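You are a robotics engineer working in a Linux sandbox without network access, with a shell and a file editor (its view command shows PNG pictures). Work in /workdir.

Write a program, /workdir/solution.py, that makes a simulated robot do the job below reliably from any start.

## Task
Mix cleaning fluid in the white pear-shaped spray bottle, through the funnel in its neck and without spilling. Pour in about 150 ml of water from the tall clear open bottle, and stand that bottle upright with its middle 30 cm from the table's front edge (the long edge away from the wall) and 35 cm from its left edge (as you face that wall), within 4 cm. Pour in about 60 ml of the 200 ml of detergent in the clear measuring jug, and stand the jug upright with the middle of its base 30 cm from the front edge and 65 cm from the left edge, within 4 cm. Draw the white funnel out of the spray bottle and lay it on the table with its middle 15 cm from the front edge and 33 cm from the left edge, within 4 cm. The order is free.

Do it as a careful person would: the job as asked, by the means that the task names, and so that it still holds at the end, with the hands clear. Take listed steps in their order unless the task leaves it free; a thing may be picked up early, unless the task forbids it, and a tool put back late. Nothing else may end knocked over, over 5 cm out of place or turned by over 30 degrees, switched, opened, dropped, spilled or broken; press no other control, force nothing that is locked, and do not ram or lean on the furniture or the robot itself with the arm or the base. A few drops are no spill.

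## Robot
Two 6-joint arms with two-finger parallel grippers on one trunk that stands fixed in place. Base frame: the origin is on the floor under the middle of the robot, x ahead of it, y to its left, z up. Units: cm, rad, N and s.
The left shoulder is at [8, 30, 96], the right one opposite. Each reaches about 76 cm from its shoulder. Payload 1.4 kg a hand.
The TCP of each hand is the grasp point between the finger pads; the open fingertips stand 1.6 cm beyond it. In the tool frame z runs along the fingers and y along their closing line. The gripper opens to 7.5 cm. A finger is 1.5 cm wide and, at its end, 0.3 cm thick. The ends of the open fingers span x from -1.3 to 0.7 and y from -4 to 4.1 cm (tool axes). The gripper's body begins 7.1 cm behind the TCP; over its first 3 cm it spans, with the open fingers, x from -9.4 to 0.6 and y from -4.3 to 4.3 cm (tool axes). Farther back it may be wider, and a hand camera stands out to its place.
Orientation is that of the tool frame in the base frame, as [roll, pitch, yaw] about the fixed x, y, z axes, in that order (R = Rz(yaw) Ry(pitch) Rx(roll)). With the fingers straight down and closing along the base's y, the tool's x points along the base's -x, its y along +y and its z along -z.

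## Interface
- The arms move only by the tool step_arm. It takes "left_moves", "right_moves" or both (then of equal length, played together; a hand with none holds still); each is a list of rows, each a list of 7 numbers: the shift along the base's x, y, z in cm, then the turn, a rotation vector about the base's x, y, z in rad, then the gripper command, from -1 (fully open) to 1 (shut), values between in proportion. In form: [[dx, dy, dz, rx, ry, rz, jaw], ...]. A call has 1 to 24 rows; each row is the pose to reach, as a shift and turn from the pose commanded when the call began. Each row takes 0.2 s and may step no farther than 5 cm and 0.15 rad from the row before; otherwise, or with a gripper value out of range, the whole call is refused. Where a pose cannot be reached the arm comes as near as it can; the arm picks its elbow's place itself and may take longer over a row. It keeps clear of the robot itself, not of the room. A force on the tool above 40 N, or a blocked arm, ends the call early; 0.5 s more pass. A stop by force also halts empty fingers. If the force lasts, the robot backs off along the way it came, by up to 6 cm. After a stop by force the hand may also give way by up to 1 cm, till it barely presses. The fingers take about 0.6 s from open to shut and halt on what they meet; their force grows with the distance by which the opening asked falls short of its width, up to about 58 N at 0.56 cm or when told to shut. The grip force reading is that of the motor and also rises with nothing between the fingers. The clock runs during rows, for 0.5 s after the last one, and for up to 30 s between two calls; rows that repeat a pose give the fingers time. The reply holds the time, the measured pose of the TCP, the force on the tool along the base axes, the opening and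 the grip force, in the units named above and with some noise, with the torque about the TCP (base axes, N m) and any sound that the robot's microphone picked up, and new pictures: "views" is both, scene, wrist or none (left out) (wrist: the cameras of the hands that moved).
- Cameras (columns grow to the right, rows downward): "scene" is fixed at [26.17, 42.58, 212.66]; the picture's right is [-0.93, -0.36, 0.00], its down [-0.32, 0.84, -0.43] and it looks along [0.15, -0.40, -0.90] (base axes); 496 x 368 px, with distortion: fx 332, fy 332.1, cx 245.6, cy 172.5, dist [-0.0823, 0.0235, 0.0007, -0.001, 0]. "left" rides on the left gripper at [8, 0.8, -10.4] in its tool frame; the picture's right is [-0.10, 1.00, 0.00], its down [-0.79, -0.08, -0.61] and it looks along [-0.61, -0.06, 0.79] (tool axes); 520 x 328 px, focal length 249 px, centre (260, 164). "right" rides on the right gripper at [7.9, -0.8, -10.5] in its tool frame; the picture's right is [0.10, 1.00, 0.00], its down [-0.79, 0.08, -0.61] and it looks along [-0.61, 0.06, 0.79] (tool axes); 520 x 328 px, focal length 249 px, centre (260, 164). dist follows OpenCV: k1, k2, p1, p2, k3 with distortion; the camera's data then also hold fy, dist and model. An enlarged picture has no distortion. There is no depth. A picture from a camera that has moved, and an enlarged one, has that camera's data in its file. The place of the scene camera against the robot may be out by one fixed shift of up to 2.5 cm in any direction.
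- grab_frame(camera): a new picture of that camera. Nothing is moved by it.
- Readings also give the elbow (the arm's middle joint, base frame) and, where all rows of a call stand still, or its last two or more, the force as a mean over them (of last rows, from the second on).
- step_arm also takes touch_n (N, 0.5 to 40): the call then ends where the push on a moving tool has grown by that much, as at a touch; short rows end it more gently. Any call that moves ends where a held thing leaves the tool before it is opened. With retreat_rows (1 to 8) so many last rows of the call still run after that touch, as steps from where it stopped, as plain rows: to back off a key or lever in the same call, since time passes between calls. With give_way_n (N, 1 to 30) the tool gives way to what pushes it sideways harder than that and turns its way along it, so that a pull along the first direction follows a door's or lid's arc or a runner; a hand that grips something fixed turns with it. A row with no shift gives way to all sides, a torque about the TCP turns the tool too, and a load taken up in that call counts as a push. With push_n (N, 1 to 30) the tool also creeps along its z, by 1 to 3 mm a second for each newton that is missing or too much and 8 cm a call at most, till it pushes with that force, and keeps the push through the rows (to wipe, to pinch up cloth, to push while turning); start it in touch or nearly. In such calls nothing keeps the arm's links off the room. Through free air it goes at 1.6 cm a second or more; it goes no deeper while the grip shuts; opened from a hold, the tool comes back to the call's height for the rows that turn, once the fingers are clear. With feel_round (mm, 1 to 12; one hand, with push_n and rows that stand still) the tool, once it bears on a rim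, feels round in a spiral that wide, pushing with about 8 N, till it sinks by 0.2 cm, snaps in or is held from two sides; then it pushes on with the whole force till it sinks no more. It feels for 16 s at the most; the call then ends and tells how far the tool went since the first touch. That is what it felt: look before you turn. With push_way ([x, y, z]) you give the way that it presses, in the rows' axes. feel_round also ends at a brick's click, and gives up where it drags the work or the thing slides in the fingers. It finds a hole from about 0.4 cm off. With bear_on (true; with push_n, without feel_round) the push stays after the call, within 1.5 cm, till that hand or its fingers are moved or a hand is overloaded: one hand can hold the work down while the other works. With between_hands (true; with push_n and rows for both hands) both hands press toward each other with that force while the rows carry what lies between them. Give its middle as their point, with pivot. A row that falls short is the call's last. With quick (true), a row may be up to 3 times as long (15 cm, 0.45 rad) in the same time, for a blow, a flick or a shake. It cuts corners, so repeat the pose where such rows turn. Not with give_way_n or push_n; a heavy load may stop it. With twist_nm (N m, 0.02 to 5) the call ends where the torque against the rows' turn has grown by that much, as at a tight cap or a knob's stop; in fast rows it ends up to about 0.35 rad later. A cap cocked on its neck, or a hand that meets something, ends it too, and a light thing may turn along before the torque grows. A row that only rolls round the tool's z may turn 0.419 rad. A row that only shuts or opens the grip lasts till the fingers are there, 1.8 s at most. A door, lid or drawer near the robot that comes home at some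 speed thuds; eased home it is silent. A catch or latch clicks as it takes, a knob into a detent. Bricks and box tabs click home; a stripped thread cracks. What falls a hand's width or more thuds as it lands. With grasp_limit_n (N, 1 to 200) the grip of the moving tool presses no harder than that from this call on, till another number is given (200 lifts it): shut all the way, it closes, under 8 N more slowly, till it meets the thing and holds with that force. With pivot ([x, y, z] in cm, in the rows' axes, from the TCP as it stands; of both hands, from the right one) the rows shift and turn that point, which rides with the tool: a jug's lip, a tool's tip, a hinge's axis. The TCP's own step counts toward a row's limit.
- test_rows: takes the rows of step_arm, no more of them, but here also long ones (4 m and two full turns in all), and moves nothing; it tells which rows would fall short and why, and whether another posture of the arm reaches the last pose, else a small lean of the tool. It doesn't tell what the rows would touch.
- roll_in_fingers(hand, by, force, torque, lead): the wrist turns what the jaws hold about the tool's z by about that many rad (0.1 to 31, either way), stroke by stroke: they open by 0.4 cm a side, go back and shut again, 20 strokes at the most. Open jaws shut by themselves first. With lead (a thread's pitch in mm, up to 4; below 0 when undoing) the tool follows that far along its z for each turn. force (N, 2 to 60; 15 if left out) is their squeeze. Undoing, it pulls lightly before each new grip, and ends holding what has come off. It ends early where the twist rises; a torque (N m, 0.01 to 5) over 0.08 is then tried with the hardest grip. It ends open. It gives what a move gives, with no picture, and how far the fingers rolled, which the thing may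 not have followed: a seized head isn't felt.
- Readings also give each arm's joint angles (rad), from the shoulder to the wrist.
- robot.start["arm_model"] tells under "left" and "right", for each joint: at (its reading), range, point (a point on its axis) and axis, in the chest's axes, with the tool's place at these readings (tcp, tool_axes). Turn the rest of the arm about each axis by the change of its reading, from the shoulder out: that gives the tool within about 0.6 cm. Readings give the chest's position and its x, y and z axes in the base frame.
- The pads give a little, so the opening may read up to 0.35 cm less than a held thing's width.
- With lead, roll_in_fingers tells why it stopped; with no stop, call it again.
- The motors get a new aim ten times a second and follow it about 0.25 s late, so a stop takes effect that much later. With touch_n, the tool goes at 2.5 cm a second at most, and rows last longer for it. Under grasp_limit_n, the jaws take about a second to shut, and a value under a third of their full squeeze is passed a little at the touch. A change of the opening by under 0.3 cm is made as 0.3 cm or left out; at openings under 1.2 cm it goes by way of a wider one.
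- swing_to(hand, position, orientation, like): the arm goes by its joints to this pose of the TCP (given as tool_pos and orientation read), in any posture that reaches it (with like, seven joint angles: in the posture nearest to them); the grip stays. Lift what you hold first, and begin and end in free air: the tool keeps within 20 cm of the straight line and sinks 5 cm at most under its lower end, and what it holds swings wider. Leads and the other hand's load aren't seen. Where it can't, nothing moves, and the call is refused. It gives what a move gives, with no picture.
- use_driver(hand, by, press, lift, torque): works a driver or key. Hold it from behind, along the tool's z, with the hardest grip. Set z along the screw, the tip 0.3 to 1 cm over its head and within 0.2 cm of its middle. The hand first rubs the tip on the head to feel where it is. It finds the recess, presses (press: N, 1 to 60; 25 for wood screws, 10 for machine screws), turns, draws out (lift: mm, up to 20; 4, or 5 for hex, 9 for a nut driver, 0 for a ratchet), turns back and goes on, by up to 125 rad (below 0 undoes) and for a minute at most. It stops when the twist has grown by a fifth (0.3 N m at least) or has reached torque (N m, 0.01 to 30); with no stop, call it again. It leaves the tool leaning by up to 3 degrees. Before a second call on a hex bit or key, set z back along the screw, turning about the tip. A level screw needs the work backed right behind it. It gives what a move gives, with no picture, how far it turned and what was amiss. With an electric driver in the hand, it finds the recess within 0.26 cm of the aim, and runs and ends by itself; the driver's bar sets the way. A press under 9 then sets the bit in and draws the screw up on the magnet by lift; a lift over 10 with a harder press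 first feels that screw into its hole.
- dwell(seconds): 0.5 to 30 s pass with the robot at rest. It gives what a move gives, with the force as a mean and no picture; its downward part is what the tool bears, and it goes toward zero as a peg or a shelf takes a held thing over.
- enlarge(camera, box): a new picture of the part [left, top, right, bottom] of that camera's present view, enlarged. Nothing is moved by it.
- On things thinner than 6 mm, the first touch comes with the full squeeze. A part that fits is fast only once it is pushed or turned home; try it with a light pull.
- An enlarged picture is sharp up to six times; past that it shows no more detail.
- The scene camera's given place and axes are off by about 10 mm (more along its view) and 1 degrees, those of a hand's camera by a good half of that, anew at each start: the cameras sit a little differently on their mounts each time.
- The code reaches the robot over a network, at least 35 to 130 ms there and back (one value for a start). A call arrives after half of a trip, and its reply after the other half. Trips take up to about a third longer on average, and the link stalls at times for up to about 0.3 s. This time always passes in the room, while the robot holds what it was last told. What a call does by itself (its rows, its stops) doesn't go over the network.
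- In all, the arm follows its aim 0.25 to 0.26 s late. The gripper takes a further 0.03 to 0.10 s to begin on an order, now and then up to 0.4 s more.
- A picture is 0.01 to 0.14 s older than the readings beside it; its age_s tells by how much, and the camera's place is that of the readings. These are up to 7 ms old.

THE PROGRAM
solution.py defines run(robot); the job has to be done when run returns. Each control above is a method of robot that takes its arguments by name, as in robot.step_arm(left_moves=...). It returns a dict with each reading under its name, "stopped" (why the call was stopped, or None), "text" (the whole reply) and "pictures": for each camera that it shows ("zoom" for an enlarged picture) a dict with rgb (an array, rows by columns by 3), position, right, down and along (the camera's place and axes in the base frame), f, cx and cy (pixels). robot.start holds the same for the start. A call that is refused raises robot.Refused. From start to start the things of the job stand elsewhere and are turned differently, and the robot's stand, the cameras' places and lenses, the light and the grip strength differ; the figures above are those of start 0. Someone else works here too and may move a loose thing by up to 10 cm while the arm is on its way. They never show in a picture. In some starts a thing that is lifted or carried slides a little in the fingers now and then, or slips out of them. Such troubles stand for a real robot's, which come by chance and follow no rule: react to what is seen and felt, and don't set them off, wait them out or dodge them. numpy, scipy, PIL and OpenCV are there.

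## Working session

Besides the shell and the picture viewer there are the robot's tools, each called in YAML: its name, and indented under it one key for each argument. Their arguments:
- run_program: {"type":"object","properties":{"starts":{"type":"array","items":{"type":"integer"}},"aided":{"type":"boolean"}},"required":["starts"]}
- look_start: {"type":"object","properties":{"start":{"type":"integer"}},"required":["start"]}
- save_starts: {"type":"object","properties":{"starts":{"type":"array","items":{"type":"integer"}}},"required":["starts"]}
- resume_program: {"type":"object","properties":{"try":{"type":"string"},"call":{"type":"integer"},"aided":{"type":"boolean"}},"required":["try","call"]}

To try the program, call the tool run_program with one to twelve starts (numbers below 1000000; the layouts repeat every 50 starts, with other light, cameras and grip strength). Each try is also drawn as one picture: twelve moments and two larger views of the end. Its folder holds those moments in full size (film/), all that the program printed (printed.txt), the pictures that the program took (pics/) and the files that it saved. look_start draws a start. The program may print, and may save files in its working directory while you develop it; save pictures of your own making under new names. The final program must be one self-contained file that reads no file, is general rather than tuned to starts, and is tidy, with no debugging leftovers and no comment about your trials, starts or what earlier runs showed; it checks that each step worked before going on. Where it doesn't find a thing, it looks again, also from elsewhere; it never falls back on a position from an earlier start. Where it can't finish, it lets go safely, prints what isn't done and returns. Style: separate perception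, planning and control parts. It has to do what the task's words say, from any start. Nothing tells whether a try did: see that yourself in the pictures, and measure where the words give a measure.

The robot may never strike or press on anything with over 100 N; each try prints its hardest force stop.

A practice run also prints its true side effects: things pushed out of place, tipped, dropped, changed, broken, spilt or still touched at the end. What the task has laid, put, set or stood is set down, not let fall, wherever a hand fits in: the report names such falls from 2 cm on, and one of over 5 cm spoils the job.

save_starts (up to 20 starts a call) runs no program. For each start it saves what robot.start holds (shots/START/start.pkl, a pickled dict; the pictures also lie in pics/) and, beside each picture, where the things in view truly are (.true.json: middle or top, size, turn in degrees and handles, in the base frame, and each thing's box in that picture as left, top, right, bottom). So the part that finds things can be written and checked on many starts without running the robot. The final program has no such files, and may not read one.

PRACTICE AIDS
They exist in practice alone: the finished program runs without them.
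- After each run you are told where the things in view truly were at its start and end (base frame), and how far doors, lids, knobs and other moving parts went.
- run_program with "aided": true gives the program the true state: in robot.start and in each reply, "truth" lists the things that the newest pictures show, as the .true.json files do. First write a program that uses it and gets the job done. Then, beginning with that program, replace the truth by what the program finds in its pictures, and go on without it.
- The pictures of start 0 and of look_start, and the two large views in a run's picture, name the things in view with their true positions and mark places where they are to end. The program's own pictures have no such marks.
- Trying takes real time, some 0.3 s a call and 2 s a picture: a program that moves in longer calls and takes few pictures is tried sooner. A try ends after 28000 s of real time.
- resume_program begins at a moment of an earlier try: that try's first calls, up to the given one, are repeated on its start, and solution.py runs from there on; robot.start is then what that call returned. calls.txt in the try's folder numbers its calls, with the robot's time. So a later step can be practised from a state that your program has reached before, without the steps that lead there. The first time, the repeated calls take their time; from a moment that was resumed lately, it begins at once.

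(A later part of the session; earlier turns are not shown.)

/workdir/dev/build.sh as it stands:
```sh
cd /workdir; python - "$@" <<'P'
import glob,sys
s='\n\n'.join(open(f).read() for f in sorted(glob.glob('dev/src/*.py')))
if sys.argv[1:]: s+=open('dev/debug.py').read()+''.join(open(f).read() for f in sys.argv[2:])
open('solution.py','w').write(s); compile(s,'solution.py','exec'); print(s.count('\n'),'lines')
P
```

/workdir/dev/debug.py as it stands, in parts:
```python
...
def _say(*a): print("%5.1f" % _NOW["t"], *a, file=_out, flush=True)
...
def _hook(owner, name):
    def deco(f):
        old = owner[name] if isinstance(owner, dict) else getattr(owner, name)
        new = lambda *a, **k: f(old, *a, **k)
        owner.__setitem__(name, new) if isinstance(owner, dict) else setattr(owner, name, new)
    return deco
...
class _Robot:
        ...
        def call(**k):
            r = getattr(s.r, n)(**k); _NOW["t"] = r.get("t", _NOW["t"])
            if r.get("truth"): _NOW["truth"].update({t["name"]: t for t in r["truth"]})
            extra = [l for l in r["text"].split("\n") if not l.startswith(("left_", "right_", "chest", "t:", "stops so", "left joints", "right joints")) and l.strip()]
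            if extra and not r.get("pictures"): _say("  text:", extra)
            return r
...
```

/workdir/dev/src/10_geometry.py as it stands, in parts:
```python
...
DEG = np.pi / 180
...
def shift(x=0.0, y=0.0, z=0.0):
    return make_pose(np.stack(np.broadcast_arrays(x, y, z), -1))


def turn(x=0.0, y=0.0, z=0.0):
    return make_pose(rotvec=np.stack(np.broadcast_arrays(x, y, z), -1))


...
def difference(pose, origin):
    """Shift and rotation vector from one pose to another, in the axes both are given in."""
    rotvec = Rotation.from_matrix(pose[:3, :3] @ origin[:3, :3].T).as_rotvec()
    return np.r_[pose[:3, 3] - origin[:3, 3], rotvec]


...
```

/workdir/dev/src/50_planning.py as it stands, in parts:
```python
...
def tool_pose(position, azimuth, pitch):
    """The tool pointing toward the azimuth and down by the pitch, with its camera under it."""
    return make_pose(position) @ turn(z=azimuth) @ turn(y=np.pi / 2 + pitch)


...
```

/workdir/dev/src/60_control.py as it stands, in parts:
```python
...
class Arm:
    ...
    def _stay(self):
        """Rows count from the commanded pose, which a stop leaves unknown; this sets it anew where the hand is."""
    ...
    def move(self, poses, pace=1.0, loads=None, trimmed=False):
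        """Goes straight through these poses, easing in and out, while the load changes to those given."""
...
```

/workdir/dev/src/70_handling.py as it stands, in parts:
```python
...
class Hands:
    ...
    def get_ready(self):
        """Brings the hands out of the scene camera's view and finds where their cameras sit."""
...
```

```bash
cd /workdir; grep -E "LG|stance|TROUBLE|DOSE|Error" runs/024*/debug.txt | cut -c1-110
```

```text
212.7 stance [-56.   6.] eye [ 14.  33. 119.]
219.7 LG 10 5.0 7.4 [0.6 3.4 3.4 6.6 0.2 2.6] model 4.1 z 117.0
222.5 LG stopped 8.1 13.2 [ 0.7  4.8  5.  13.6  0.6  4.1] model 4.4 z 117.3
223.8 LG stopped 8.1 13.2 [ 0.6  4.8  5.1 13.5  0.8  4.1] model 4.4 z 117.3
225.1 LG stopped 8.2 13.3 [ 0.7  4.8  5.  13.6  0.6  4.1] model 4.4 z 117.3
227.2 LG stayed 4.0 6.9 [-0.   2.4  2.   7.7  1.1  2.3] model 4.1 z 117.4
227.2 TROUBLE the right arm stopped: stopped in row 8 (right hand): the arm was blocked; the commanded pose is
231.7 LG 30 5.1 7.9 [ 0.5  3.4  3.1  7.4 -0.4  1.2] model 4.5 z 123.9
234.2 LG stopped 7.2 13.2 [ 0.7  3.5  3.3 16.1 -0.5  1.7] model 4.6 z 124.7
235.6 LG stopped 7.2 13.3 [ 0.7  3.7  3.1 16.3 -0.5  1.6] model 4.6 z 124.6
236.9 LG stopped 7.2 13.3 [ 0.7  3.6  3.2 16.2 -0.5  1.6] model 4.6 z 124.6
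239.0 LG stayed 4.2 7.5 [0.1 2.6 1.8 8.7 0.3 0.9] model 4.3 z 124.7
239.0 TROUBLE the right arm stopped: stopped in row 7 (right hand): the arm was blocked; the commanded pose is
242.6 LG 45 4.0 7.0 [ 0.2  1.7  2.6  7.9 -0.3  0.1] model 4.6 z 130.2
244.5 LG 52 4.7 8.3 [ 0.4  3.   1.2 10.4 -0.9 -0.6] model 4.6 z 130.6
246.3 LG 58 4.8 8.2 [ 0.1  3.6  1.1  9.7 -0.4 -0.5] model 4.5 z 131.3
248.5 LG stopped 6.9 12.3 [ 0.4  4.6  1.9 15.5 -0.2 -1.5] model 4.5 z 129.7
249.8 LG stopped 6.9 12.3 [ 0.4  4.6  2.  15.4 -0.2 -1.5] model 4.5 z 129.7
251.1 LG stopped 6.9 12.3 [ 0.4  4.6  2.  15.4 -0.2 -1.5] model 4.5 z 129.7
253.2 LG stayed 4.2 7.3 [-0.1  2.5  2.2  8.1  0.3 -0.3] model 4.4 z 129.8
253.2 TROUBLE the right arm stopped: stopped in row 5 (right hand): the arm was blocked; the commanded pose is
255.5 LG stopped 7.0 12.3 [-0.2  4.6  3.  13.8  1.3  0.2] model 4.5 z 129.0
256.8 LG stopped 7.0 12.3 [-0.2  4.6  3.1 13.7  1.4  0.2] model 4.5 z 129.0
258.1 LG stopped 7.1 12.3 [-0.2  4.6  3.1 13.7  1.4  0.2] model 4.5 z 129.0
260.3 LG stayed 4.2 7.3 [-0.1  2.5  2.1  8.2  0.1 -0.5] model 4.4 z 129.2
260.3 TROUBLE the right arm stopped: stopped in row 5 (right hand): the arm was blocked; the commanded pose is
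263.8 LG stopped 6.9 13.0 [-0.3  3.   3.8 15.4  0.5  1.8] model 4.6 z 127.3
265.1 LG stopped 6.9 13.0 [-0.4  3.   3.9 15.3  0.5  1.8] model 4.6 z 127.2
266.4 LG stopped 7.0 13.0 [-0.4  3.   4.1 15.2  0.5  1.8] model 4.6 z 127.2
268.6 LG stayed 4.3 7.7 [-0.1  2.6  1.7  9.   0.1  0.3] model 4.4 z 127.3
268.6 TROUBLE the right arm stopped: stopped in row 12 (right hand): the arm was blocked; the commanded pose i
275.9 LG stopped 7.6 13.9 [-0.6  5.2  1.9 16.9  2.   3.7] model 4.5 z 121.4
277.3 LG stopped 7.6 13.9 [-0.5  5.3  1.8 17.   1.8  3.7] model 4.5 z 121.3
278.6 LG stopped 7.7 13.9 [-0.5  5.2  1.8 17.   1.8  3.7] model 4.5 z 121.3
280.7 LG stayed 4.1 7.3 [-0.1  2.5  2.   8.1  0.4  1.4] model 4.2 z 121.4
280.7 TROUBLE the right arm stopped: stopped in row 14 (right hand): the arm was blocked; the commanded pose i
294.3 LG (0, 3, 0) 3.2 5.2 [-0.2  0.8  3.4  5.2  2.1  3.8] model 3.8 z 118.4
297.4 LG stopped 7.4 11.9 [-0.4  5.5  1.8 15.1  1.9  7.5] model 4.1 z 117.5
298.7 LG stopped 7.4 11.9 [-0.4  5.5  1.9 15.   1.9  7.5] model 4.1 z 117.5
300.0 LG stopped 7.4 11.9 [-0.4  5.5  2.  14.9  1.9  7.5] model 4.1 z 117.5
302.2 LG stayed 3.8 6.0 [0.  2.4 1.9 6.8 0.7 3.4] model 4.0 z 117.6
302.2 TROUBLE the right arm stopped: stopped in row 10 (right hand): the arm was blocked; the commanded pose i
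306.3 LG stopped 7.8 12.2 [-0.1  5.4  2.3 15.3 -0.3  7.5] model 4.3 z 120.4
307.6 LG stopped 7.8 12.2 [-0.1  5.4  2.4 15.2 -0.3  7.5] model 4.3 z 120.4
308.9 LG stopped 7.8 12.2 [-0.1  5.4  2.4 15.2 -0.3  7.5] model 4.3 z 120.3
311.1 LG stayed 4.2 6.7 [ 0.1  2.4  2.   8.  -0.2  3.7] model 4.3 z 120.3
311.1 TROUBLE the right arm stopped: stopped in row 15 (right hand): the arm was blocked; the commanded pose i
314.3 LG (3, 12, 25) 4.1 6.6 [-0.4  1.2  3.1  8.2 -0.5  3.7] model 4.5 z 127.0
316.5 LG (6, 14, 30) 4.1 6.4 [-0.4  1.2  3.3  7.9 -0.9  4.3] model 4.6 z 129.1
323.4 LG (0, 0, 0) 4.1 6.0 [0.3 3.9 1.3 5.7 1.4 2.8] model 3.8 z 114.5
```

```bash
cd /workdir/dev && cat > x_press.py <<'EOF'

@_hook(Job, "carry_out")
def _(old, self):
    self.hands.get_ready()
    for arm, xy in zip(self.hands.arms, ((42, 36), (42, -52))):
        top = tool_pose((*xy, 99), 0, 35 * DEG) @ turn(z=np.pi / 2)
        arm.move([shift(z=8) @ top, top])
        for options in ({}, {"touch_n": 40}, {"quick": True}, {"give_way_n": 30}):
            arm._stay(); arm.move(top); arm.move(shift(z=-8.5) @ top, 0.3); out = []
            for i in range(24):
                arm.sent = shift(z=-0.3) @ arm.sent
                r = arm.link.call("step_arm", **{arm.side + "_moves": [[0, 0, -0.3, 0, 0, 0, -1.0]] * 2}, **options)
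                d = difference(arm.sent, arm.reading)
                out.append("%.1f/%.0f/%.0fN" % (np.linalg.norm(d[:3]), np.linalg.norm(d[3:]) / DEG, np.linalg.norm(r[arm.side + "_ft_force"])))
                if r["stopped"]: out.append(r["stopped"][:60]); break
            _say("PRESS", arm.side, options, len(out), *out[-5:])
            arm._stay(); arm.move(top)
    raise SystemExit
@_hook(globals(), "run")
def _(old, robot):
    with suppress(SystemExit): old(robot)
EOF
bash build.sh dev dev/x_press.py
```

```text
2189 lines
```

run_program:
  starts: [13,4]
  aided: true

```text
start 13: the program ran to its end; ended at 23 s after 10 calls; force stops 1, the hardest at 40 N; side effects: none; picture: runs/025_start13/film.png
truly, at the start (base frame, cm): water bottle middle [52.7, 8.6, 103.4], turned -132.0 degrees; spray bottle middle [55.0, -4.0, 100.2], turned -90.0 degrees; brown table top [74.5, -15.0, 92.0], turned -90.0 degrees; measuring jug middle [56.0, -26.4, 99.2], turned 98.0 degrees; funnel middle [55.0, -3.1, 109.4], turned -90.0 degrees; spray head middle [65.3, -42.0, 93.5], turned to -0.0 degrees (shut 0.0, open 360.0)
truly, at the end (base frame, cm): water bottle middle [52.7, 8.6, 103.4], turned -132.0 degrees; spray bottle middle [55.0, -4.0, 100.2], turned -90.0 degrees; brown table top [74.5, -15.0, 92.0], turned -90.0 degrees; measuring jug middle [56.0, -26.4, 99.2], turned 98.0 degrees; funnel middle [55.0, -3.1, 109.4], turned -90.0 degrees; spray head middle [65.3, -42.0, 93.5], turned to -0.0 degrees (shut 0.0, open 360.0); spray head collar middle [68.1, -39.6, 93.8], turned 130.0 degrees; spray nozzle middle [67.7, -46.2, 93.0], turned to 90.0 degrees (shut 0.0, open 180.0); spray head trigger middle [69.6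, -43.3, 93.4], turned to -0.0 degrees (shut 0.0, open 20.0)
truly, parts that move: spray head turns from 0 (shut) to 360 (open) degrees: -0 at the start, -0 to -0 on the way, -0 at the end; spray head trigger turns from 0 (shut) to 20 (open) degrees: -0 at the start, -0 to -0 on the way, -0 at the end; spray nozzle turns from 0 (shut) to 180 (open) degrees: 90 at the start, 90 to 90 on the way, 90 at the end
Giving up, as the left arm stopped: stopped in row 8 (left hand): the force on the tool passed its limit at 40 N (the readings are from after the stop); the commanded pose is now the measured one.
Poured about 0 ml of water.
Poured about 0 ml of detergent.
Not done: pouring the water, pouring the detergent, putting the water bottle in its place, putting the measuring jug in its place, putting the funnel in its place.

start 4: the program ran to its end; ended at 22 s after 10 calls; force stops 1, the hardest at 40 N; side effects: none; picture: runs/025_start4/film.png
truly, at the start (base frame, cm): water bottle middle [55.0, 19.2, 103.4], turned -164.0 degrees; spray bottle middle [55.0, -1.9, 100.2], turned -1.0 degrees; brown table top [74.5, -15.0, 92.0], turned -90.0 degrees; measuring jug middle [52.8, -36.6, 99.2], turned 96.0 degrees; funnel middle [54.1, -1.9, 109.4], turned -1.0 degrees; spray head middle [65.3, -42.0, 93.5], turned to -0.0 degrees (shut 0.0, open 360.0)
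truly, at the end (base frame, cm): water bottle middle [55.0, 19.2, 103.4], turned -164.0 degrees; spray bottle middle [55.0, -1.9, 100.2], turned -1.0 degrees; brown table top [74.5, -15.0, 92.0], turned -90.0 degrees; measuring jug middle [52.8, -36.6, 99.2], turned 96.0 degrees; funnel middle [54.1, -1.9, 109.4], turned -1.0 degrees; spray head middle [65.3, -42.0, 93.5], turned to -0.0 degrees (shut 0.0, open 360.0); spray head collar middle [68.1, -39.6, 93.8], turned 130.0 degrees
truly, parts that move: spray head turns from 0 (shut) to 360 (open) degrees: -0 at the start, -0 to -0 on the way, -0 at the end
Giving up, as the left arm stopped: stopped in row 8 (left hand): the force on the tool passed its limit at 40 N (the readings are from after the stop); the commanded pose is now the measured one.
Poured about 0 ml of water.
Poured about 0 ml of detergent.
Not done: pouring the water, pouring the detergent, putting the water bottle in its place, putting the measuring jug in its place, putting the funnel in its place.
```

```bash
cd /workdir; grep -hE "PRESS|TROUBLE|Error" runs/025*/debug.txt | cut -c1-170
```

```text
 17.9 TROUBLE the left arm stopped: stopped in row 8 (left hand): the force on the tool passed its limit at 40 N (the readings are from after the stop); the commanded pos
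 17.2 TROUBLE the left arm stopped: stopped in row 8 (left hand): the force on the tool passed its limit at 40 N (the readings are from after the stop); the commanded pos
```

```bash
cd /workdir/dev; wc -l src/*; cat build.sh; cat src/50_planning.py
```

```text
  122 src/10_geometry.py
   75 src/20_shapes.py
  167 src/25_things.py
   93 src/27_robot.py
  178 src/30_vision.py
   37 src/32_gauge.py
   89 src/34_scene.py
   58 src/36_handcam.py
  201 src/38_world.py
  330 src/50_planning.py
   66 src/55_dose.py
  185 src/60_control.py
  251 src/70_handling.py
  141 src/80_job.py
 1993 total
cd /workdir; python - "$@" <<'P'
import glob,sys
s='\n\n'.join(open(f).read() for f in sorted(glob.glob('dev/src/*.py')))
if sys.argv[1:]: s+=open('dev/debug.py').read()+''.join(open(f).read() for f in sys.argv[2:])
open('solution.py','w').write(s); compile(s,'solution.py','exec'); print(s.count('\n'),'lines')
P
# ----------------------------------------------------------------------------------------------
# Planning: free space and routes
# ----------------------------------------------------------------------------------------------

TOO_RISKY = 20.0


def tool_pose(position, azimuth, pitch):
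    """The tool pointing toward the azimuth and down by the pitch, with its camera under it."""
    return make_pose(position) @ turn(z=azimuth) @ turn(y=np.pi / 2 + pitch)


def rest_pose(side):
    return tool_pose((29, 38 * SIDES[side], 113), 17 * DEG * SIDES[side], 20 * DEG)


def lookout_pose(side, table):
    """A pose from which the hand's camera overlooks the table."""
    position = np.array([24, 28 * SIDES[side], 112.0])
    azimuth = bearing(apply(table, (25, -50, 0)) - position)
    return tool_pose(position + 6 * heading(azimuth), np.clip(azimuth, -40 * DEG, 40 * DEG), 55 * DEG)


def clearance(balls, obstacles):
    """For each set of balls in a stack, the narrowest gap to the obstacles."""
    flat = balls.reshape(-1, 4)
    gaps = (cdist(flat[:, :3], obstacles[:, :3]) - obstacles[:, 3]).min(1, initial=99) - flat[:, 3]
    return gaps.reshape(balls.shape[:-1]).min(-1)


def shortfall(value, enough):
    return np.maximum(1 - value / enough, 0) ** 2


class Space:
    """The room that one arm has, with a given opening and maybe a thing in its fingers."""

    def __init__(self, world, arm, opening, thing=None, hold=None):
        self.arm = arm
        self.obstacles = world.balls(arm, thing)
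        self.clutter, self.blind_spots = world.clutter, world.blind_spots
        self.hand = hand_balls(opening)
        self.cargo = place_balls(inverse(hold), thing.balls) if thing and hold is not None else np.zeros((0, 4))

    def risk(self, poses):
        """For each pose of the tool: 0 where all is wide, more near things and near the joints' ends."""
        flat = poses.reshape(-1, 4, 4)
        joints, room = joints_for(self.arm.side, self.arm.to_reading(flat))
        risks = np.full(len(flat), np.inf)
        reachable = np.flatnonzero(room > 0.04)
        for first in range(0, len(reachable), 200):
            part = reachable[first:first + 200]
            links = arm_balls(self.arm.side, joints[part]) + np.r_[self.arm.bias[:3], 0]
            own = np.concatenate([place_balls(flat[part], self.hand), links], 1)
            balls = np.concatenate([own, place_balls(flat[part], self.cargo)], 1)
            gap, height = clearance(balls, self.obstacles), (own[..., 2] - own[..., 3]).min(1) - TABLE_HEIGHT
            risks[part] = (6 * shortfall(gap, 4) + 20 * shortfall(gap, 0.6) + 25 * shortfall(height, 2)
                           + 3 * shortfall(room[part], 0.3)
                           + 2 * np.minimum(shortfall(clearance(balls, self.clutter), 2), 3))
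        return risks.reshape(poses.shape[:-2])

    def blindness(self, poses):
        """For each pose of the tool, a cost if the camera has failed to see from about there."""
        eyes = (poses @ self.arm.camera.mount)[..., None, :3, 3]
        return 6.0 * (np.linalg.norm(eyes - self.blind_spots, axis=-1) < 6).sum(-1)

    def route(self, start, goal):
        """Poses by which straight moves lead from start to goal."""
        rng, count = np.random.default_rng(0), 250
        steps = np.clip(rng.uniform(-0.2, 1.2, (count, 1)), 0, 1) * difference(goal, start)
        vias = nudge(steps, start[:3, 3]) @ start
        scale = rng.uniform(0.2, 1, count)
        vias[:, :3, :3] = turn(z=rng.normal(0, 20 * DEG, count) * scale)[:, :3, :3] @ vias[:, :3, :3]
        vias[:, :3, 3] += rng.uniform((-24, -16, -3), (6, 16, 22), (count, 3)) * scale[:, None]
        cargo = place_balls(vias, self.cargo)
        aloft = (cargo[..., 2] - cargo[..., 3]).min(1, initial=999) > TABLE_HEIGHT + LIFT - 0.5
        nodes = np.concatenate([[start, goal], vias[aloft & (self.risk(vias) < 2)][:60]])
        limit = max(TOO_RISKY, np.nan_to_num(self.risk(nodes[:2]), posinf=0).max() + 1)
        costs = 6 + cdist(nodes[:, :3, 3], nodes[:, :3, 3]) + 10 * cdist(*[nodes[:, :3, :3].reshape(-1, 9)] * 2)
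        checked = set()
        while True:
            lengths, previous = dijkstra(costs, indices=0, return_predecessors=True)
            if not np.isfinite(lengths[1]):
                raise Trouble(f"there is no free way for the {self.arm.side} arm")
            path = [1]
            while path[0]:
                path.insert(0, previous[path[0]])
            legs = set(zip(path, path[1:])) - checked
            if not legs:
                return nodes[path[1:]]
            for a, b in legs:
                risks = self.risk(between(nodes[a], nodes[b]))
                costs[a, b] = costs[b, a] = costs[a, b] + 4 * risks.sum() if risks.max() < limit else np.inf
                checked |= {(a, b), (b, a)}


# ----------------------------------------------------------------------------------------------
# Planning: grips, places and pours
# ----------------------------------------------------------------------------------------------

# way: poses of the tool in the thing's frame; it looks from the first two and shuts at the last.
# widths: between which openings the fingers halt if they have the thing.
Grip = namedtuple("Grip", "way opening force widths")
Choice = namedtuple("Choice", "cost arm grip place target")

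# While a vessel tips, its lip stays this far short of the funnel's middle and this far over its rim.
POUR_WAYS = {BOTTLE: {"tilt": [0, 25, 45, 58, 72, 90], "short": [11, 6.5, 3, 1.5, 1, 1], "over": [6, 8, 9, 7, 4.5, 3.5]},
             JUG: {"tilt": [0, 25, 45, 60, 80], "short": [10.5, 6.5, 3.5, 1.6, 1.4], "over": [4, 5, 6.5, 5, 4]}}
WATCH_TILT = 45 * DEG


def side_grips(vessel):
    """Grips from which a roll of the wrist tips the vessel, to the left or to the right."""
    for azimuth in (-np.pi / 2, np.pi / 2):
        if vessel is BOTTLE:
            way = [tool_pose(height * UP - back * heading(azimuth), azimuth, pitch * DEG)
                   for back, height, pitch in ((14.5, 13.5, 28), (6.5, 12.2, 11), (-0.6, 11.7, 11))]
            yield Grip(np.array(way), FULL_OPENING, 200, (5.0, 6.2))
        else:
            way = [tool_pose([-9.55, 0, height] - back * heading(azimuth), azimuth, pitch * DEG)
                   for back, height, pitch in ((10, 11, 28), (4.5, 8.7, 20), (0, 8.7, 20))]
            yield Grip(np.array(way), 3.2, 200, (0.6, 1.6))


def rim_grips(thing):
    """Grips that come down astride the rim, away from the jug's spout and handle or the funnel's tab."""
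    if thing is JUG:
        angles, radius, force, widths = np.r_[45:150:10, -45:-150:-10], 5.85, 200, (0.15, 1.3)
        ways = [((9, 19.5, 33), (-0.3, 17.3, 33), (-0.3, 13.2, 35))]
    else:
        angles, radius, force, widths = np.r_[40:321:10], 4.5, 20, (0.08, 1.1)
        ways = [((8, 12.8, 24), (0, 12.2, 21), (0, 9.5, 27)), ((8, 12.4, 17), (0, 11.9, 14), (0, 9.4, 20))]
    for angle, quarter in lattice(angles, [-90, 90]) * DEG:
        for stops in ways:
            way = [tool_pose(radius * heading(angle) - back * heading(angle + quarter) + height * UP,
                             angle + quarter, pitch * DEG) for back, height, pitch in stops]
            yield Grip(np.array(way), 3.0, force, widths)


def stem_grips():
    """Grips for a funnel that stands on its mouth."""
    for azimuth in np.arange(0, 360, 15) * DEG:
        way = [tool_pose(height * UP - back * heading(azimuth), azimuth, 35 * DEG)
               for back, height in ((10, 12), (4, 9), (0, 7.8))]
        yield Grip(inverse(FUNNEL_UPTURNED) @ np.array(way), 4.0, 20, (0.5, 1.8))


def handling_costs(world, arm, thing, grip, places, stops=3):
    """The risk of taking the thing from each of these places, or (by two stops of the way) of leaving it there."""
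    hold = grip.way[-1]
    space, ways = Space(world, arm, grip.opening, thing), places[:, None] @ grip.way[-stops:]
    empty = space.risk(ways).max(1) + space.blindness(ways[:, :2]).max(1) * (stops > 2)
    laden = np.full(len(places), np.inf)
    open_to = empty < TOO_RISKY
    lifted = shift(z=np.array([0, LIFT])) @ places[open_to, None] @ hold
    laden[open_to] = Space(world, arm, np.mean(grip.widths), thing, hold).risk(lifted).max(1)
    slant = wrap(bearing((places @ hold)[:, :3, 2]) - bearing(places[:, :3, 3] - shoulder_of(arm.side)))
    return np.maximum(empty, laden) + 0.5 * slant ** 2


def plan_put(world, arm, thing, grip, goal):
    """The cheapest pose in which to leave the thing at the goal, and its cost."""
    offsets = np.r_[[[0, 0, 0]], 1.5 * heading(np.arange(0, 360, 60) * DEG)]
    resting = np.eye(4)[None]
    if thing is FUNNEL:     # on its side, with the tab where it keeps the funnel from rolling, or on its mouth
        resting = np.r_[FUNNEL_LYING @ turn(z=np.array([-46, 46]) * DEG), [FUNNEL_UPTURNED]]
        resting = make_pose(-apply(resting, FUNNEL_MIDDLE) * [1, 1, 0]) @ resting
    offset, yaw, rest = lattice(range(len(offsets)), range(0, 360, 10), range(len(resting))).T
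    places = standing(np.c_[goal[:2] + offsets[offset, :2], yaw * DEG]) @ resting[rest]
    costs = handling_costs(world, arm, thing, grip, places, 2) + 1.0 * (offset > 0)
    return places[costs.argmin()], costs.min()


def pour_poses(sprayer, vessel, stance, tilts):
    """Poses of the vessel as it tips over the funnel.

    The stance is the direction it tips to, and a bank about its own axis, which saves reach.
    """
    way, (direction, bank) = POUR_WAYS[vessel], stance
    short, over = (np.interp(np.divide(tilts, DEG), way["tilt"], way[key]) for key in ("short", "over"))
    lip = make_pose(sprayer[:3, 3] + SPRAYER_TOP * UP) @ turn(z=direction) @ shift(-short, 0, over)
    return lip @ turn(y=tilts) @ make_pose(-vessel.lip) @ turn(z=bank)


def gauge_pose(upright, volume):
    """The hand leans the bottle till its camera, which looks up at the water's surface, sees the table mirrored there."""
    return upright @ turn(y=-np.interp(volume, [120, 270], [15, 0]) * DEG)


def pour_tilts(vessel, kept):
    return np.linspace(0, vessel.tilt_keeping(kept) + 5 * DEG, 10)


def plan_pour(world, arm, vessel, grip, kept):
    """The cheapest stance in which to tip the vessel till it keeps this much, and its cost."""
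    stances = lattice(np.arange(0, 360, 8), span(24, 6)) * DEG
    poses = pour_poses(world.places[SPRAYER], vessel, stances.T[..., None], pour_tilts(vessel, kept)) @ grip.way[-1]
    if vessel is BOTTLE:
        poses = np.concatenate([poses, gauge_pose(poses[:, :1], kept)], 1)
    risks = Space(world, arm, np.mean(grip.widths), vessel, grip.way[-1]).risk(poses)
    costs = risks.max(1) + 0.3 * risks.mean(1) + 0.5 * np.cos(stances[:, 0]) ** 2
    costs += (2 if vessel.round else 20) * stances[:, 1] ** 2 + 0.5 * SIDES[arm.side] * np.sin(stances[:, 0]) + 0.5
    return stances[costs.argmin()], costs.min()


def pouring_grips(world, vessel, kept, goal):
    """The arms and grips with which the vessel can be poured from (if kept is given) and stood at its goal."""
    for arm in world.arms:
        for grip in side_grips(vessel):
            cost = plan_put(world, arm, vessel, grip, goal)[1]
            if kept is not None:
                cost += plan_pour(world, arm, vessel, grip, kept)[1]
            if cost < TOO_RISKY:
                yield arm, grip, cost


def cheapest(choices, what):
    best = min(choices, key=lambda choice: choice.cost, default=None)
    if best is None or not best.cost < 2 * TOO_RISKY:
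        raise Trouble(f"no arm has room to {what}")
    return best


def pick_choices(world, vessel, grips):
    """Ways to take the vessel, as it stands, with one of the pouring grips."""
    places = world.places[vessel] @ turn(z=np.arange(0, 360 if vessel.round else 1, 5) * DEG)
    for arm, grip, later in grips:
        costs = handling_costs(world, arm, vessel, grip, places)
        if costs.min() < TOO_RISKY:
            yield Choice(costs.min() + later, arm, grip, places[costs.argmin()], None)


def turn_choices(world, grips):
    """Ways to take the jug by its rim and stand it where its handle is within reach, or nearer to that."""
    place, yaws = world.places[JUG], np.arange(0, 360, 12) * DEG
    spots = lattice(world.table[0, 3] + np.arange(12, 27, 3.5), place[1, 3] + span(12, 4))
    targets = standing(np.c_[np.repeat(spots, len(yaws), 0), np.tile(yaws, len(spots))])
    later = np.full((len(spots), len(yaws)), np.inf)
    for arm, grip, cost in grips:
        costs = handling_costs(world, arm, JUG, grip, targets).reshape(later.shape)
        later = np.minimum(later, cost + ndimage.maximum_filter1d(costs, 3, mode="wrap"))
    apart = np.abs(wrap(yaws[:, None] - yaws))
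    later = (later[:, None] + 4 * (apart > 0.01) + 2 * apart).min(2).ravel()
    later += 0.05 * np.linalg.norm(targets[:, :3, 3] - place[:3, 3], axis=1)
    for grip in rim_grips(JUG):
        for arm in world.arms:
            first = handling_costs(world, arm, JUG, grip, place[None])[0]
            if first < TOO_RISKY:
                costs = 3 + first + later + handling_costs(world, arm, JUG, grip, targets, 2)
                yield Choice(costs.min(), arm, grip, place, targets[costs.argmin()])


def plan_vessel(world, vessel, kept, goal):
    """How to take the vessel. Where the choice has a target, it is only to be stood there for a better grip."""
    grips = list(pouring_grips(world, vessel, kept, goal))
    choices = list(pick_choices(world, vessel, grips))
    easy = min((cost for _, _, cost in grips), default=0) + 3
    if vessel is JUG and grips and not any(choice.cost < easy for choice in choices):
        choices += turn_choices(world, grips)
    return cheapest(choices, f"handle the {vessel.name}")


def draw_poses(seated, arm, lean):
    """Poses of the funnel on its way up through the neck. Leaning it toward the arm saves reach."""
    axis = np.cross(UP, unit((shoulder_of(arm.side) - seated[:3, 3]) * [1, 1, 0]))
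    rises, shares = np.array([1.2, 2.5, 4.0, 6.0]), np.array([0.2, 0.5, 0.8, 1.0])
    leaning = nudge(np.c_[np.zeros((4, 3)), lean * shares[:, None] * axis], apply(seated, (16.5 - FUNNEL_SEAT) * UP))
    return leaning @ shift(z=rises) @ seated


def draw_choices(world, goal):
    """Ways to take the funnel and draw it out, such that it can be laid at its goal."""
    seated = world.places[SPRAYER] @ shift(z=FUNNEL_SEAT)
    leans = np.array([0, 8, 16, 24]) * DEG
    for arm in world.arms:
        space = Space(world, arm, 3.0, SPRAYER)
        draws = np.array([draw_poses(seated, arm, lean) for lean in leans])
        for grip in rim_grips(FUNNEL):
            way = seated @ grip.way
            costs = (space.risk(way).max() + space.blindness(way[:2]).max() + 8 * (way[-1, 2, 2] + 0.5)
                     + space.risk(draws @ grip.way[-1]).max(1) + 3 * leans)
            if costs.min() < TOO_RISKY:
                cost = costs.min() + plan_put(world, arm, FUNNEL, grip, goal)[1]
                yield Choice(cost, arm, grip, seated, leans[costs.argmin()])


def pick_up_choices(world, goal):
    """Ways to take the funnel from the table, such that it can be laid at its goal."""
    place = world.places[FUNNEL]
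    for arm in world.arms:
        for grip in [*rim_grips(FUNNEL), *stem_grips()]:
            cost = handling_costs(world, arm, FUNNEL, grip, place[None])[0]
            if cost < TOO_RISKY:
                yield Choice(cost + plan_put(world, arm, FUNNEL, grip, goal)[1], arm, grip, place, None)


def plan_watch(world, watcher, arm, stance, volume, kept):
    """A pose from which the free hand's camera sees the spray bottle and the liquid in the vessel over it."""
    vessel, sprayer = arm.held, world.places[SPRAYER]
    way = pour_poses(sprayer, vessel, stance, np.r_[WATCH_TILT, pour_tilts(vessel, kept)[::3]])
    swept = [arm.balls(pose @ arm.hold) for pose in way]
    space = Space(world, watcher, FULL_OPENING)
    space.obstacles = np.concatenate([space.obstacles, *swept, *place_balls(way, vessel.balls)]) + [0, 0, 0, 2]
    surface = apply(way[0], vessel.filled(volume, way[0, 2, :3])[-2000::100])
    marks = surface if vessel is JUG else apply(way[0], lattice([-2, 2], [-2, 2], [0, 3, 20, 23]))
    sights = [(marks, 10, [vessel]), (apply(way[0], vessel.balls[:, :3]), 10, [vessel]),
              (apply(sprayer, lattice([-3, 3], [-3, 3], np.linspace(0, SPRAYER_TOP, 6))), 8, [vessel, SPRAYER])]
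    target = (apply(way[0], vessel.middle) + apply(sprayer, SPRAYER.middle)) / 2
    eyes = lattice(np.arange(14, 48, 5.0), target[1] + SIDES[watcher.side] * np.arange(0, 50, 5.0), [104, 109, 114, 119])
    rays = unit(target - eyes)
    rolls, leads = lattice(span(90, 30), [16, 22, 30]).T * DEG
    aimed = tool_pose(eyes, bearing(rays), -np.arcsin(rays[:, 2]))[:, None]
    poses = aimed @ turn(z=rolls) @ turn(y=leads) @ make_pose(-watcher.camera.mount[:3, 3])
    costs = space.risk(poses) + space.blindness(poses)
    costs += (4 * (rays @ heading(stance[0])) ** 2 + 0.005 * (eyes[:, 2] - surface[0, 2]) ** 2
              + 0.004 * (np.linalg.norm(target - eyes, axis=1) - 36) ** 2)[:, None]
    for points, weight, but in sights:
        blockers = np.r_[swept[0], world.balls(arm, watcher, *but)]
        seen = watcher.camera.covers(apply(inverse(poses), points)) & in_sight(eyes, points, blockers)[:, None]
        costs += weight * (1 - seen.mean(2))
    if not np.isfinite(costs.min()):
        raise Trouble(f"the {watcher.side} hand has no place to watch from")
    return poses.reshape(-1, 4, 4)[costs.argmin()]


def in_sight(eyes, points, balls):
    """For each eye and each point: whether no ball lies between them."""
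    rays, centres = points - eyes[:, None], balls[:, :3] - eyes[:, None]
    along = np.clip(rays @ np.swapaxes(centres, 1, 2) / dot(rays, rays)[..., None], 0, 1)
    return (np.linalg.norm(along[..., None] * rays[:, :, None] - centres[:, None], axis=-1) > balls[:, 3]).all(2)
```

```bash
cd /workdir/dev; cat src/60_control.py src/27_robot.py
```

```text
# ----------------------------------------------------------------------------------------------
# Control: one arm
# ----------------------------------------------------------------------------------------------


class Link:
    """Passes calls on to the robot and keeps its newest readings, since a hand at rest still creeps."""

    def __init__(self, robot):
        self.robot = robot
        self.start, self.readings = robot.start, dict(robot.start)

    def call(self, control, **arguments):
        try:
            reply = getattr(self.robot, control)(**arguments)
        except self.robot.Refused as refusal:
            raise Trouble(f"the robot refused {control}: {refusal}") from None
        self.readings.update(reply)
        return reply


class Arm:
    """One arm. Its joints are soft, so every command leads its goal by what the load will pull it down."""

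    ROW_SHIFT, ROW_TURN, ROW_WEIGHT = 3.2, 0.11, 0.9    # the most that one row changes at full pace
    ROWS = 24
    MOST_TRIM = np.array([2.0] * 3 + [0.05] * 3)

    def __init__(self, link, side):
        self.link, self.side = link, side
        self.camera = HandCamera(link, side)
        self.bias = np.zeros(6)                 # shift and turn of the hand, from its reading to its place
        self.sighted_at = None                  # the reading at which the bias was last found
        self.held = self.grip = None            # the thing in the fingers, and how it was taken
        self.hold = None                        # the tool's pose in that thing's frame
        self.lost = None                        # the thing that has just slipped out of them
        self.load = np.zeros(4)                 # centre of gravity in the tool's frame, and weight
        self.trim = np.zeros(6)                 # what is added to the commands against friction
        self.jaw = -1.0
        self.goal = self.sent = self.reading    # what the arm should read, and what it was told for that

    @property
    def reading(self):
        return reading_pose(self.link.readings, self.side)

    @property
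    def opening(self):
        return self.link.readings[self.side + "_gripper_width"]

    def to_place(self, readings):
        return nudge(self.bias, readings[..., :3, 3]) @ readings

    def to_reading(self, poses):
        return nudge(-self.bias, poses[..., :3, 3]) @ poses

    @property
    def pose(self):
        """Where the tool is."""
        return self.to_place(self.reading)

    @property
    def aim(self):
        """Where the tool is meant to be."""
        return self.to_place(self.goal)

    @property
    def eye(self):
        """Where the hand's camera is."""
        return self.pose @ self.camera.mount

    @property
    def held_place(self):
        return self.pose @ inverse(self.hold)

    def balls(self, pose=None):
        pose = self.pose if pose is None else pose
        links = arm_balls(self.side, joints_for(self.side, self.to_reading(pose))[0]) + np.r_[self.bias[:3], 0]
        return np.r_[place_balls(pose, hand_balls(self.opening)), links]

    def _lead(self, readings, loads):
        """The commands for these goals, kept just inside of what the joints can do."""
        joints, _ = joints_for(self.side, nudge(self.trim, readings[..., :3, 3]) @ readings)
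        joints = np.clip(joints - sag(self.side, joints, loads), *(JOINT_RANGES + [0.015, -0.015]).T)
        joints[..., 2] = np.maximum(joints[..., 2], ELBOW_KINK + 0.2)
        return skeleton(self.side, joints)[2]

    def _send(self, commands, **options):
        """Splits the commands into rows and calls that the robot accepts."""
        poses = np.concatenate([between(start, end, 4.8, 0.14) for start, end in zip([self.sent, *commands], commands)])
        for first in range(0, len(poses), self.ROWS):
            self._step(poses[first:first + self.ROWS], **options)

    def _step(self, commands, **options):
        rows = [[*map(float, difference(command, self.sent)), float(self.jaw)] for command in commands]
        reply = self.link.call("step_arm", **{self.side + "_moves": rows}, **options)
        self.sent = commands[-1]
        slipped = self.held and self.opening < 0.7 * self.grip.widths[0]
        if slipped:
            self.lost, self.held, self.load = self.held, None, np.zeros(4)
        stopped = reply.get("stopped") or "out of reach" in reply["text"]
        if stopped:
            self._stay()
        if slipped:
            raise Trouble(f"the {self.lost.name} slipped out of the {self.side} hand")
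        if stopped:
            raise Trouble(f"the {self.side} arm stopped: {reply.get('stopped') or 'out of reach'}")

    def _stay(self):
        """Rows count from the commanded pose, which a stop leaves unknown; this sets it anew where the hand is."""
        self.goal, self.sent, self.trim = self.reading, self.reading, np.zeros(6)
        command = self._lead(self.goal, self.load)
        with suppress(Trouble):
            self.link.call("swing_to", hand=self.side, position=command[:3, 3].tolist(),
                           orientation=Rotation.from_matrix(command[:3, :3]).as_euler("xyz").tolist(),
                           like=self.link.readings[self.side + "_joint angles"])
            self.sent = command

    def move(self, poses, pace=1.0, loads=None, trimmed=False):
        """Goes straight through these poses, easing in and out, while the load changes to those given."""
        self.trim = self.trim * trimmed
        knots = np.concatenate([[self.goal], self.to_reading(np.reshape(poses, (-1, 4, 4)))])
        loads = np.r_[[self.load], np.broadcast_to(self.load if loads is None else loads, (len(knots) - 1, 4))]
        steps = np.array([difference(end, start) for start, end in zip(knots, knots[1:])])
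        efforts = np.max([np.linalg.norm(steps[:, :3], axis=1) / self.ROW_SHIFT,
                          np.linalg.norm(steps[:, 3:], axis=1) / self.ROW_TURN,
                          np.abs(np.diff(loads[:, 3])) / self.ROW_WEIGHT], 0)
        times = np.r_[0, np.cumsum(efforts / pace + 1e-3)]
        calls = int(np.ceil(times[-1] / (self.ROWS - 2)))
        count = min(int(np.ceil(times[-1] / calls)) + 2, self.ROWS)
        speeds = np.tile(np.minimum(np.minimum(np.arange(count), np.arange(count)[::-1]) + 1, 3), calls)
        moments = np.minimum(np.cumsum(speeds) / speeds.sum(), 1) * times[-1]
        for part in moments.reshape(calls, count):
            values = np.stack([np.interp(part, times, column) for column in np.c_[knots[:, :3, 3], loads].T], -1)
            goals = make_pose(values[:, :3], Slerp(times, Rotation.from_matrix(knots[:, :3, :3]))(part).as_rotvec())
            if joints_for(self.side, goals)[1].min() < -0.12:
                raise Trouble(f"the {self.side} arm does not reach that far")
            self.goal, self.load = goals[-1], values[-1, 3:]
            self._send(self._lead(goals, values[:, 3:]))

    def settle(self, within=0.25):
        """Makes up for what friction has left between the tool and its goal."""
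        for _ in range(2):
            miss = difference(self.goal, self.reading)
            if np.linalg.norm(miss[:3]) + 5 * np.linalg.norm(miss[3:]) < within:
                return
            if np.linalg.norm(miss[:3]) > 3.5:
                raise Trouble(f"something holds the {self.side} hand back")
            self.trim = np.clip(self.trim + miss, -self.MOST_TRIM, self.MOST_TRIM)
            self._send(between(self.sent, self._lead(self.goal, self.load)))

    def wait(self, seconds):
        self.link.call("dwell", seconds=seconds)

    def set_opening(self, opening):
        """The fingers take this opening during the next move."""
        self.jaw = 1 - 2 * opening / FULL_OPENING

    def shut(self, thing, grip, place):
        self.set_opening(0)
        self._send([self.sent] * 3, grasp_limit_n=grip.force)
        if not grip.widths[0] < self.opening < grip.widths[1]:
            raise Trouble(f"the fingers missed the {thing.name}")
        self.held, self.grip, self.hold = thing, grip, inverse(place) @ self.pose

    def note_slide(self, place):
        """Takes from a seen pose of the held thing as much as can come from its sliding between the pads."""
        change = difference(inverse(self.pose) @ place @ self.hold, np.eye(4)) * [1, 0, 1, 0, 1, 0]
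        change[4] *= abs(change[4]) > 5 * DEG
        self.hold = self.hold @ inverse(make_pose(change[:3], change[3:]))

    def let_go(self, opening):
        self.held = None
        self.set_opening(opening)
        with suppress(Trouble):
            self._send([self.sent] * 2)
        if self.opening < opening - 0.8:
            self._send([self.sent] * 2)

    def burden(self, volume=0.0, tilt=0.0):
        """The load that the held thing makes."""
        return place_balls(inverse(self.hold), self.held.load(volume, tilt)[None])[0]

    def present_grip(self):
        """The grip, put right for how the thing lies in the fingers now."""
        return self.grip._replace(way=self.hold @ inverse(self.grip.way[-1]) @ self.grip.way)
# ----------------------------------------------------------------------------------------------
# Models: the robot
# ----------------------------------------------------------------------------------------------

SIDES = {"left": 1, "right": -1}
FULL_OPENING = 7.5
FINGER_EDGE = [(-3.86, 0, -3), (-0.65, 0, 1.62), (0.6, 0, 1.6), (0.6, 0.26, 1.6), (0.63, 0.72, -1.13), (0.78, 2.11, -4.8)]


def finger_outline(side):
    """What a hand's camera sees of its open fingers, in the tool's frame. The hands mirror each other."""
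    finger = np.array(FINGER_EDGE) + [0, FULL_OPENING / 2, 0]
    heel = [(1.12, -5.79, -6.3), (-0.4, -5.79, -6.3)]
    carrier = [(1.12, 2.3, -6.5), (1.12, 0.34, -6.5), (1.12, 0.34, -7.1)]
    return joined(*(curve(np.array(edge) * [1, SIDES[side], 1], 0.15)
                    for edge in (finger, finger * [1, -1, 1], heel, carrier)))


def gripper_blocks(opening):
    """The corners of convex blocks that cover the fingers and their rails, in the tool's frame."""
    heel = lattice([-9.4, 1.15], [0, 2.2], [-6.3])
    tip, root = (np.array(corners) + [0, opening / 2, 0] for corners
                 in (FINGER_EDGE[:5], [*FINGER_EDGE[:3], *FINGER_EDGE[4:], (0.8, 2.35, -5.4), *heel]))
    return [tip, root, tip * [1, -1, 1], root * [1, -1, 1], lattice([-9, 1.2], [-6.2, 6.2], [-6.5, -10])]


SHOULDER = np.array([6.0, 30.0, 96.0])      # on the left arm's first axis
SHOULDER_OFFSET, UPPER_ARM, FOREARM, WRIST_LINK, ELBOW_KINK = 2.0, 26.4, 25.23, 7.4, 0.24
WRIST = np.array([-4.4, 0.0, -16.62])       # where the last two axes meet, in the tool's frame
JOINT_RANGES = np.array([(-2.0, 2.0), (-1.536, 1.536), (0.0, 3.054), (-1.536, 1.536), (-1.536, 1.536), (-2.059, 2.059)])
STIFFNESS = np.array([8000, 8000, 8000, 1000, 1000, 1000.0])    # N cm / rad


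def shoulder_of(side):
    return SHOULDER * [1, SIDES[side], 1]


def joints_for(side, poses):
    """The joint angles for poses of the tool, and the room (rad) that they leave; under 0 is out of reach."""
    x, z = poses[..., :3, 0], poses[..., :3, 2]
    wrist = apply(poses, WRIST) - shoulder_of(side)
    swing = bearing(wrist)
    out, across = heading(swing), heading(swing + np.pi / 2)
    rise = np.arctan2(z[..., 2], dot(z, out))
    under = np.sin(rise)[..., None] * out - np.cos(rise)[..., None] * UP
    far = dot(wrist, out) - SHOULDER_OFFSET - WRIST_LINK * np.cos(rise)
    high = wrist[..., 2] - WRIST_LINK * np.sin(rise)
    bend = np.arccos(np.clip((far ** 2 + high ** 2 - UPPER_ARM ** 2 - FOREARM ** 2) / (2 * UPPER_ARM * FOREARM), -1, 1))
    lean = np.arctan2(far, high) - np.arctan2(FOREARM * np.sin(bend), UPPER_ARM + FOREARM * np.cos(bend))
    joints = np.stack([swing, lean, bend + ELBOW_KINK, np.pi / 2 - lean - bend - ELBOW_KINK - rise,
                       np.arcsin(np.clip(dot(z, across), -1, 1)),
                       np.arctan2(dot(np.cross(under, x), z), dot(under, x))], -1)
    room = np.minimum(joints - JOINT_RANGES[:, 0], JOINT_RANGES[:, 1] - joints).min(-1)
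    return joints, np.minimum(room, (UPPER_ARM + FOREARM - np.hypot(far, high)) / 15)


def skeleton(side, joints):
    """For joint angles: a point on each axis, each axis, and the tool's pose."""
    swing, lean, elbow, nod, wave, roll = np.moveaxis(joints, -1, 0)
    first = make_pose(shoulder_of(side)) @ turn(z=swing)
    second = first @ shift(SHOULDER_OFFSET) @ turn(y=lean)
    third = second @ shift(z=UPPER_ARM) @ turn(y=elbow - ELBOW_KINK)
    fourth = third @ shift(z=FOREARM) @ turn(y=nod + ELBOW_KINK)
    fifth = fourth @ shift(z=WRIST_LINK) @ turn(x=-wave)
    points = np.stack([frame[..., :3, 3] for frame in (first, second, third, fourth, fifth, fifth)], -2)
    axes = np.stack([first[..., :3, 2], *[first[..., :3, 1]] * 3, -fifth[..., :3, 0], fifth[..., :3, 2]], -2)
    return points, axes, fifth @ turn(z=roll) @ make_pose(-WRIST)


def sag(side, joints, load):
    """How far the joints give under a load: (x, y, z) in the tool's frame, and the weight."""
    points, axes, tool = skeleton(side, joints)
    centre = (tool @ make_pose(load[..., :3]))[..., None, :3, 3]
    return load[..., 3:] * dot(axes, np.cross(centre - points, -UP)) / STIFFNESS


def hand_balls(opening):
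    finger = np.array([(-0.3, 0, 0.4, 1.2), (-1.2, 0, -2, 1.8), (-1, 0.4, -5, 2.0), (-4.3, 0.4, -5.5, 2.0),
                       (-7.6, 0.2, -7.3, 2.0)]) + [0, opening / 2, 0, 0]
    half = np.r_[finger, [(-1.2, 2.6, -8.3, 2.3), (-4.4, 2.6, -8.3, 2.3), (-7.4, 2.6, -8.3, 2.2)]]
    motor = [(-4.4, 0, -11.5, 3.4), (-4.4, 0, -16, 4.2), (-8.5, 0, -16.6, 3.5)]
    camera = [(1.5, 0, -12.2, 2.0), (5.3, 0, -12.2, 1.8), (9.1, 0, -11.7, 1.8)]
    return np.r_[half, half * [1, -1, 1, 1], motor, camera]


def arm_balls(side, joints):
    """Balls that fill the links of an arm, without its hand."""
    points = skeleton(side, joints)[0]
    shares = np.linspace(0.2, 1, 5)[:, None]
    centres = np.concatenate([points[..., k, None, :] * (1 - shares) + points[..., k + 1, None, :] * shares
                              for k in (1, 2)], -2)
    radii = np.array([5, 5, 5, 5.5, 7.5, 7, 6, 5, 4.5, 4.5])[:, None]
    return np.concatenate([centres, np.broadcast_to(radii, centres[..., :1].shape)], -1)
```

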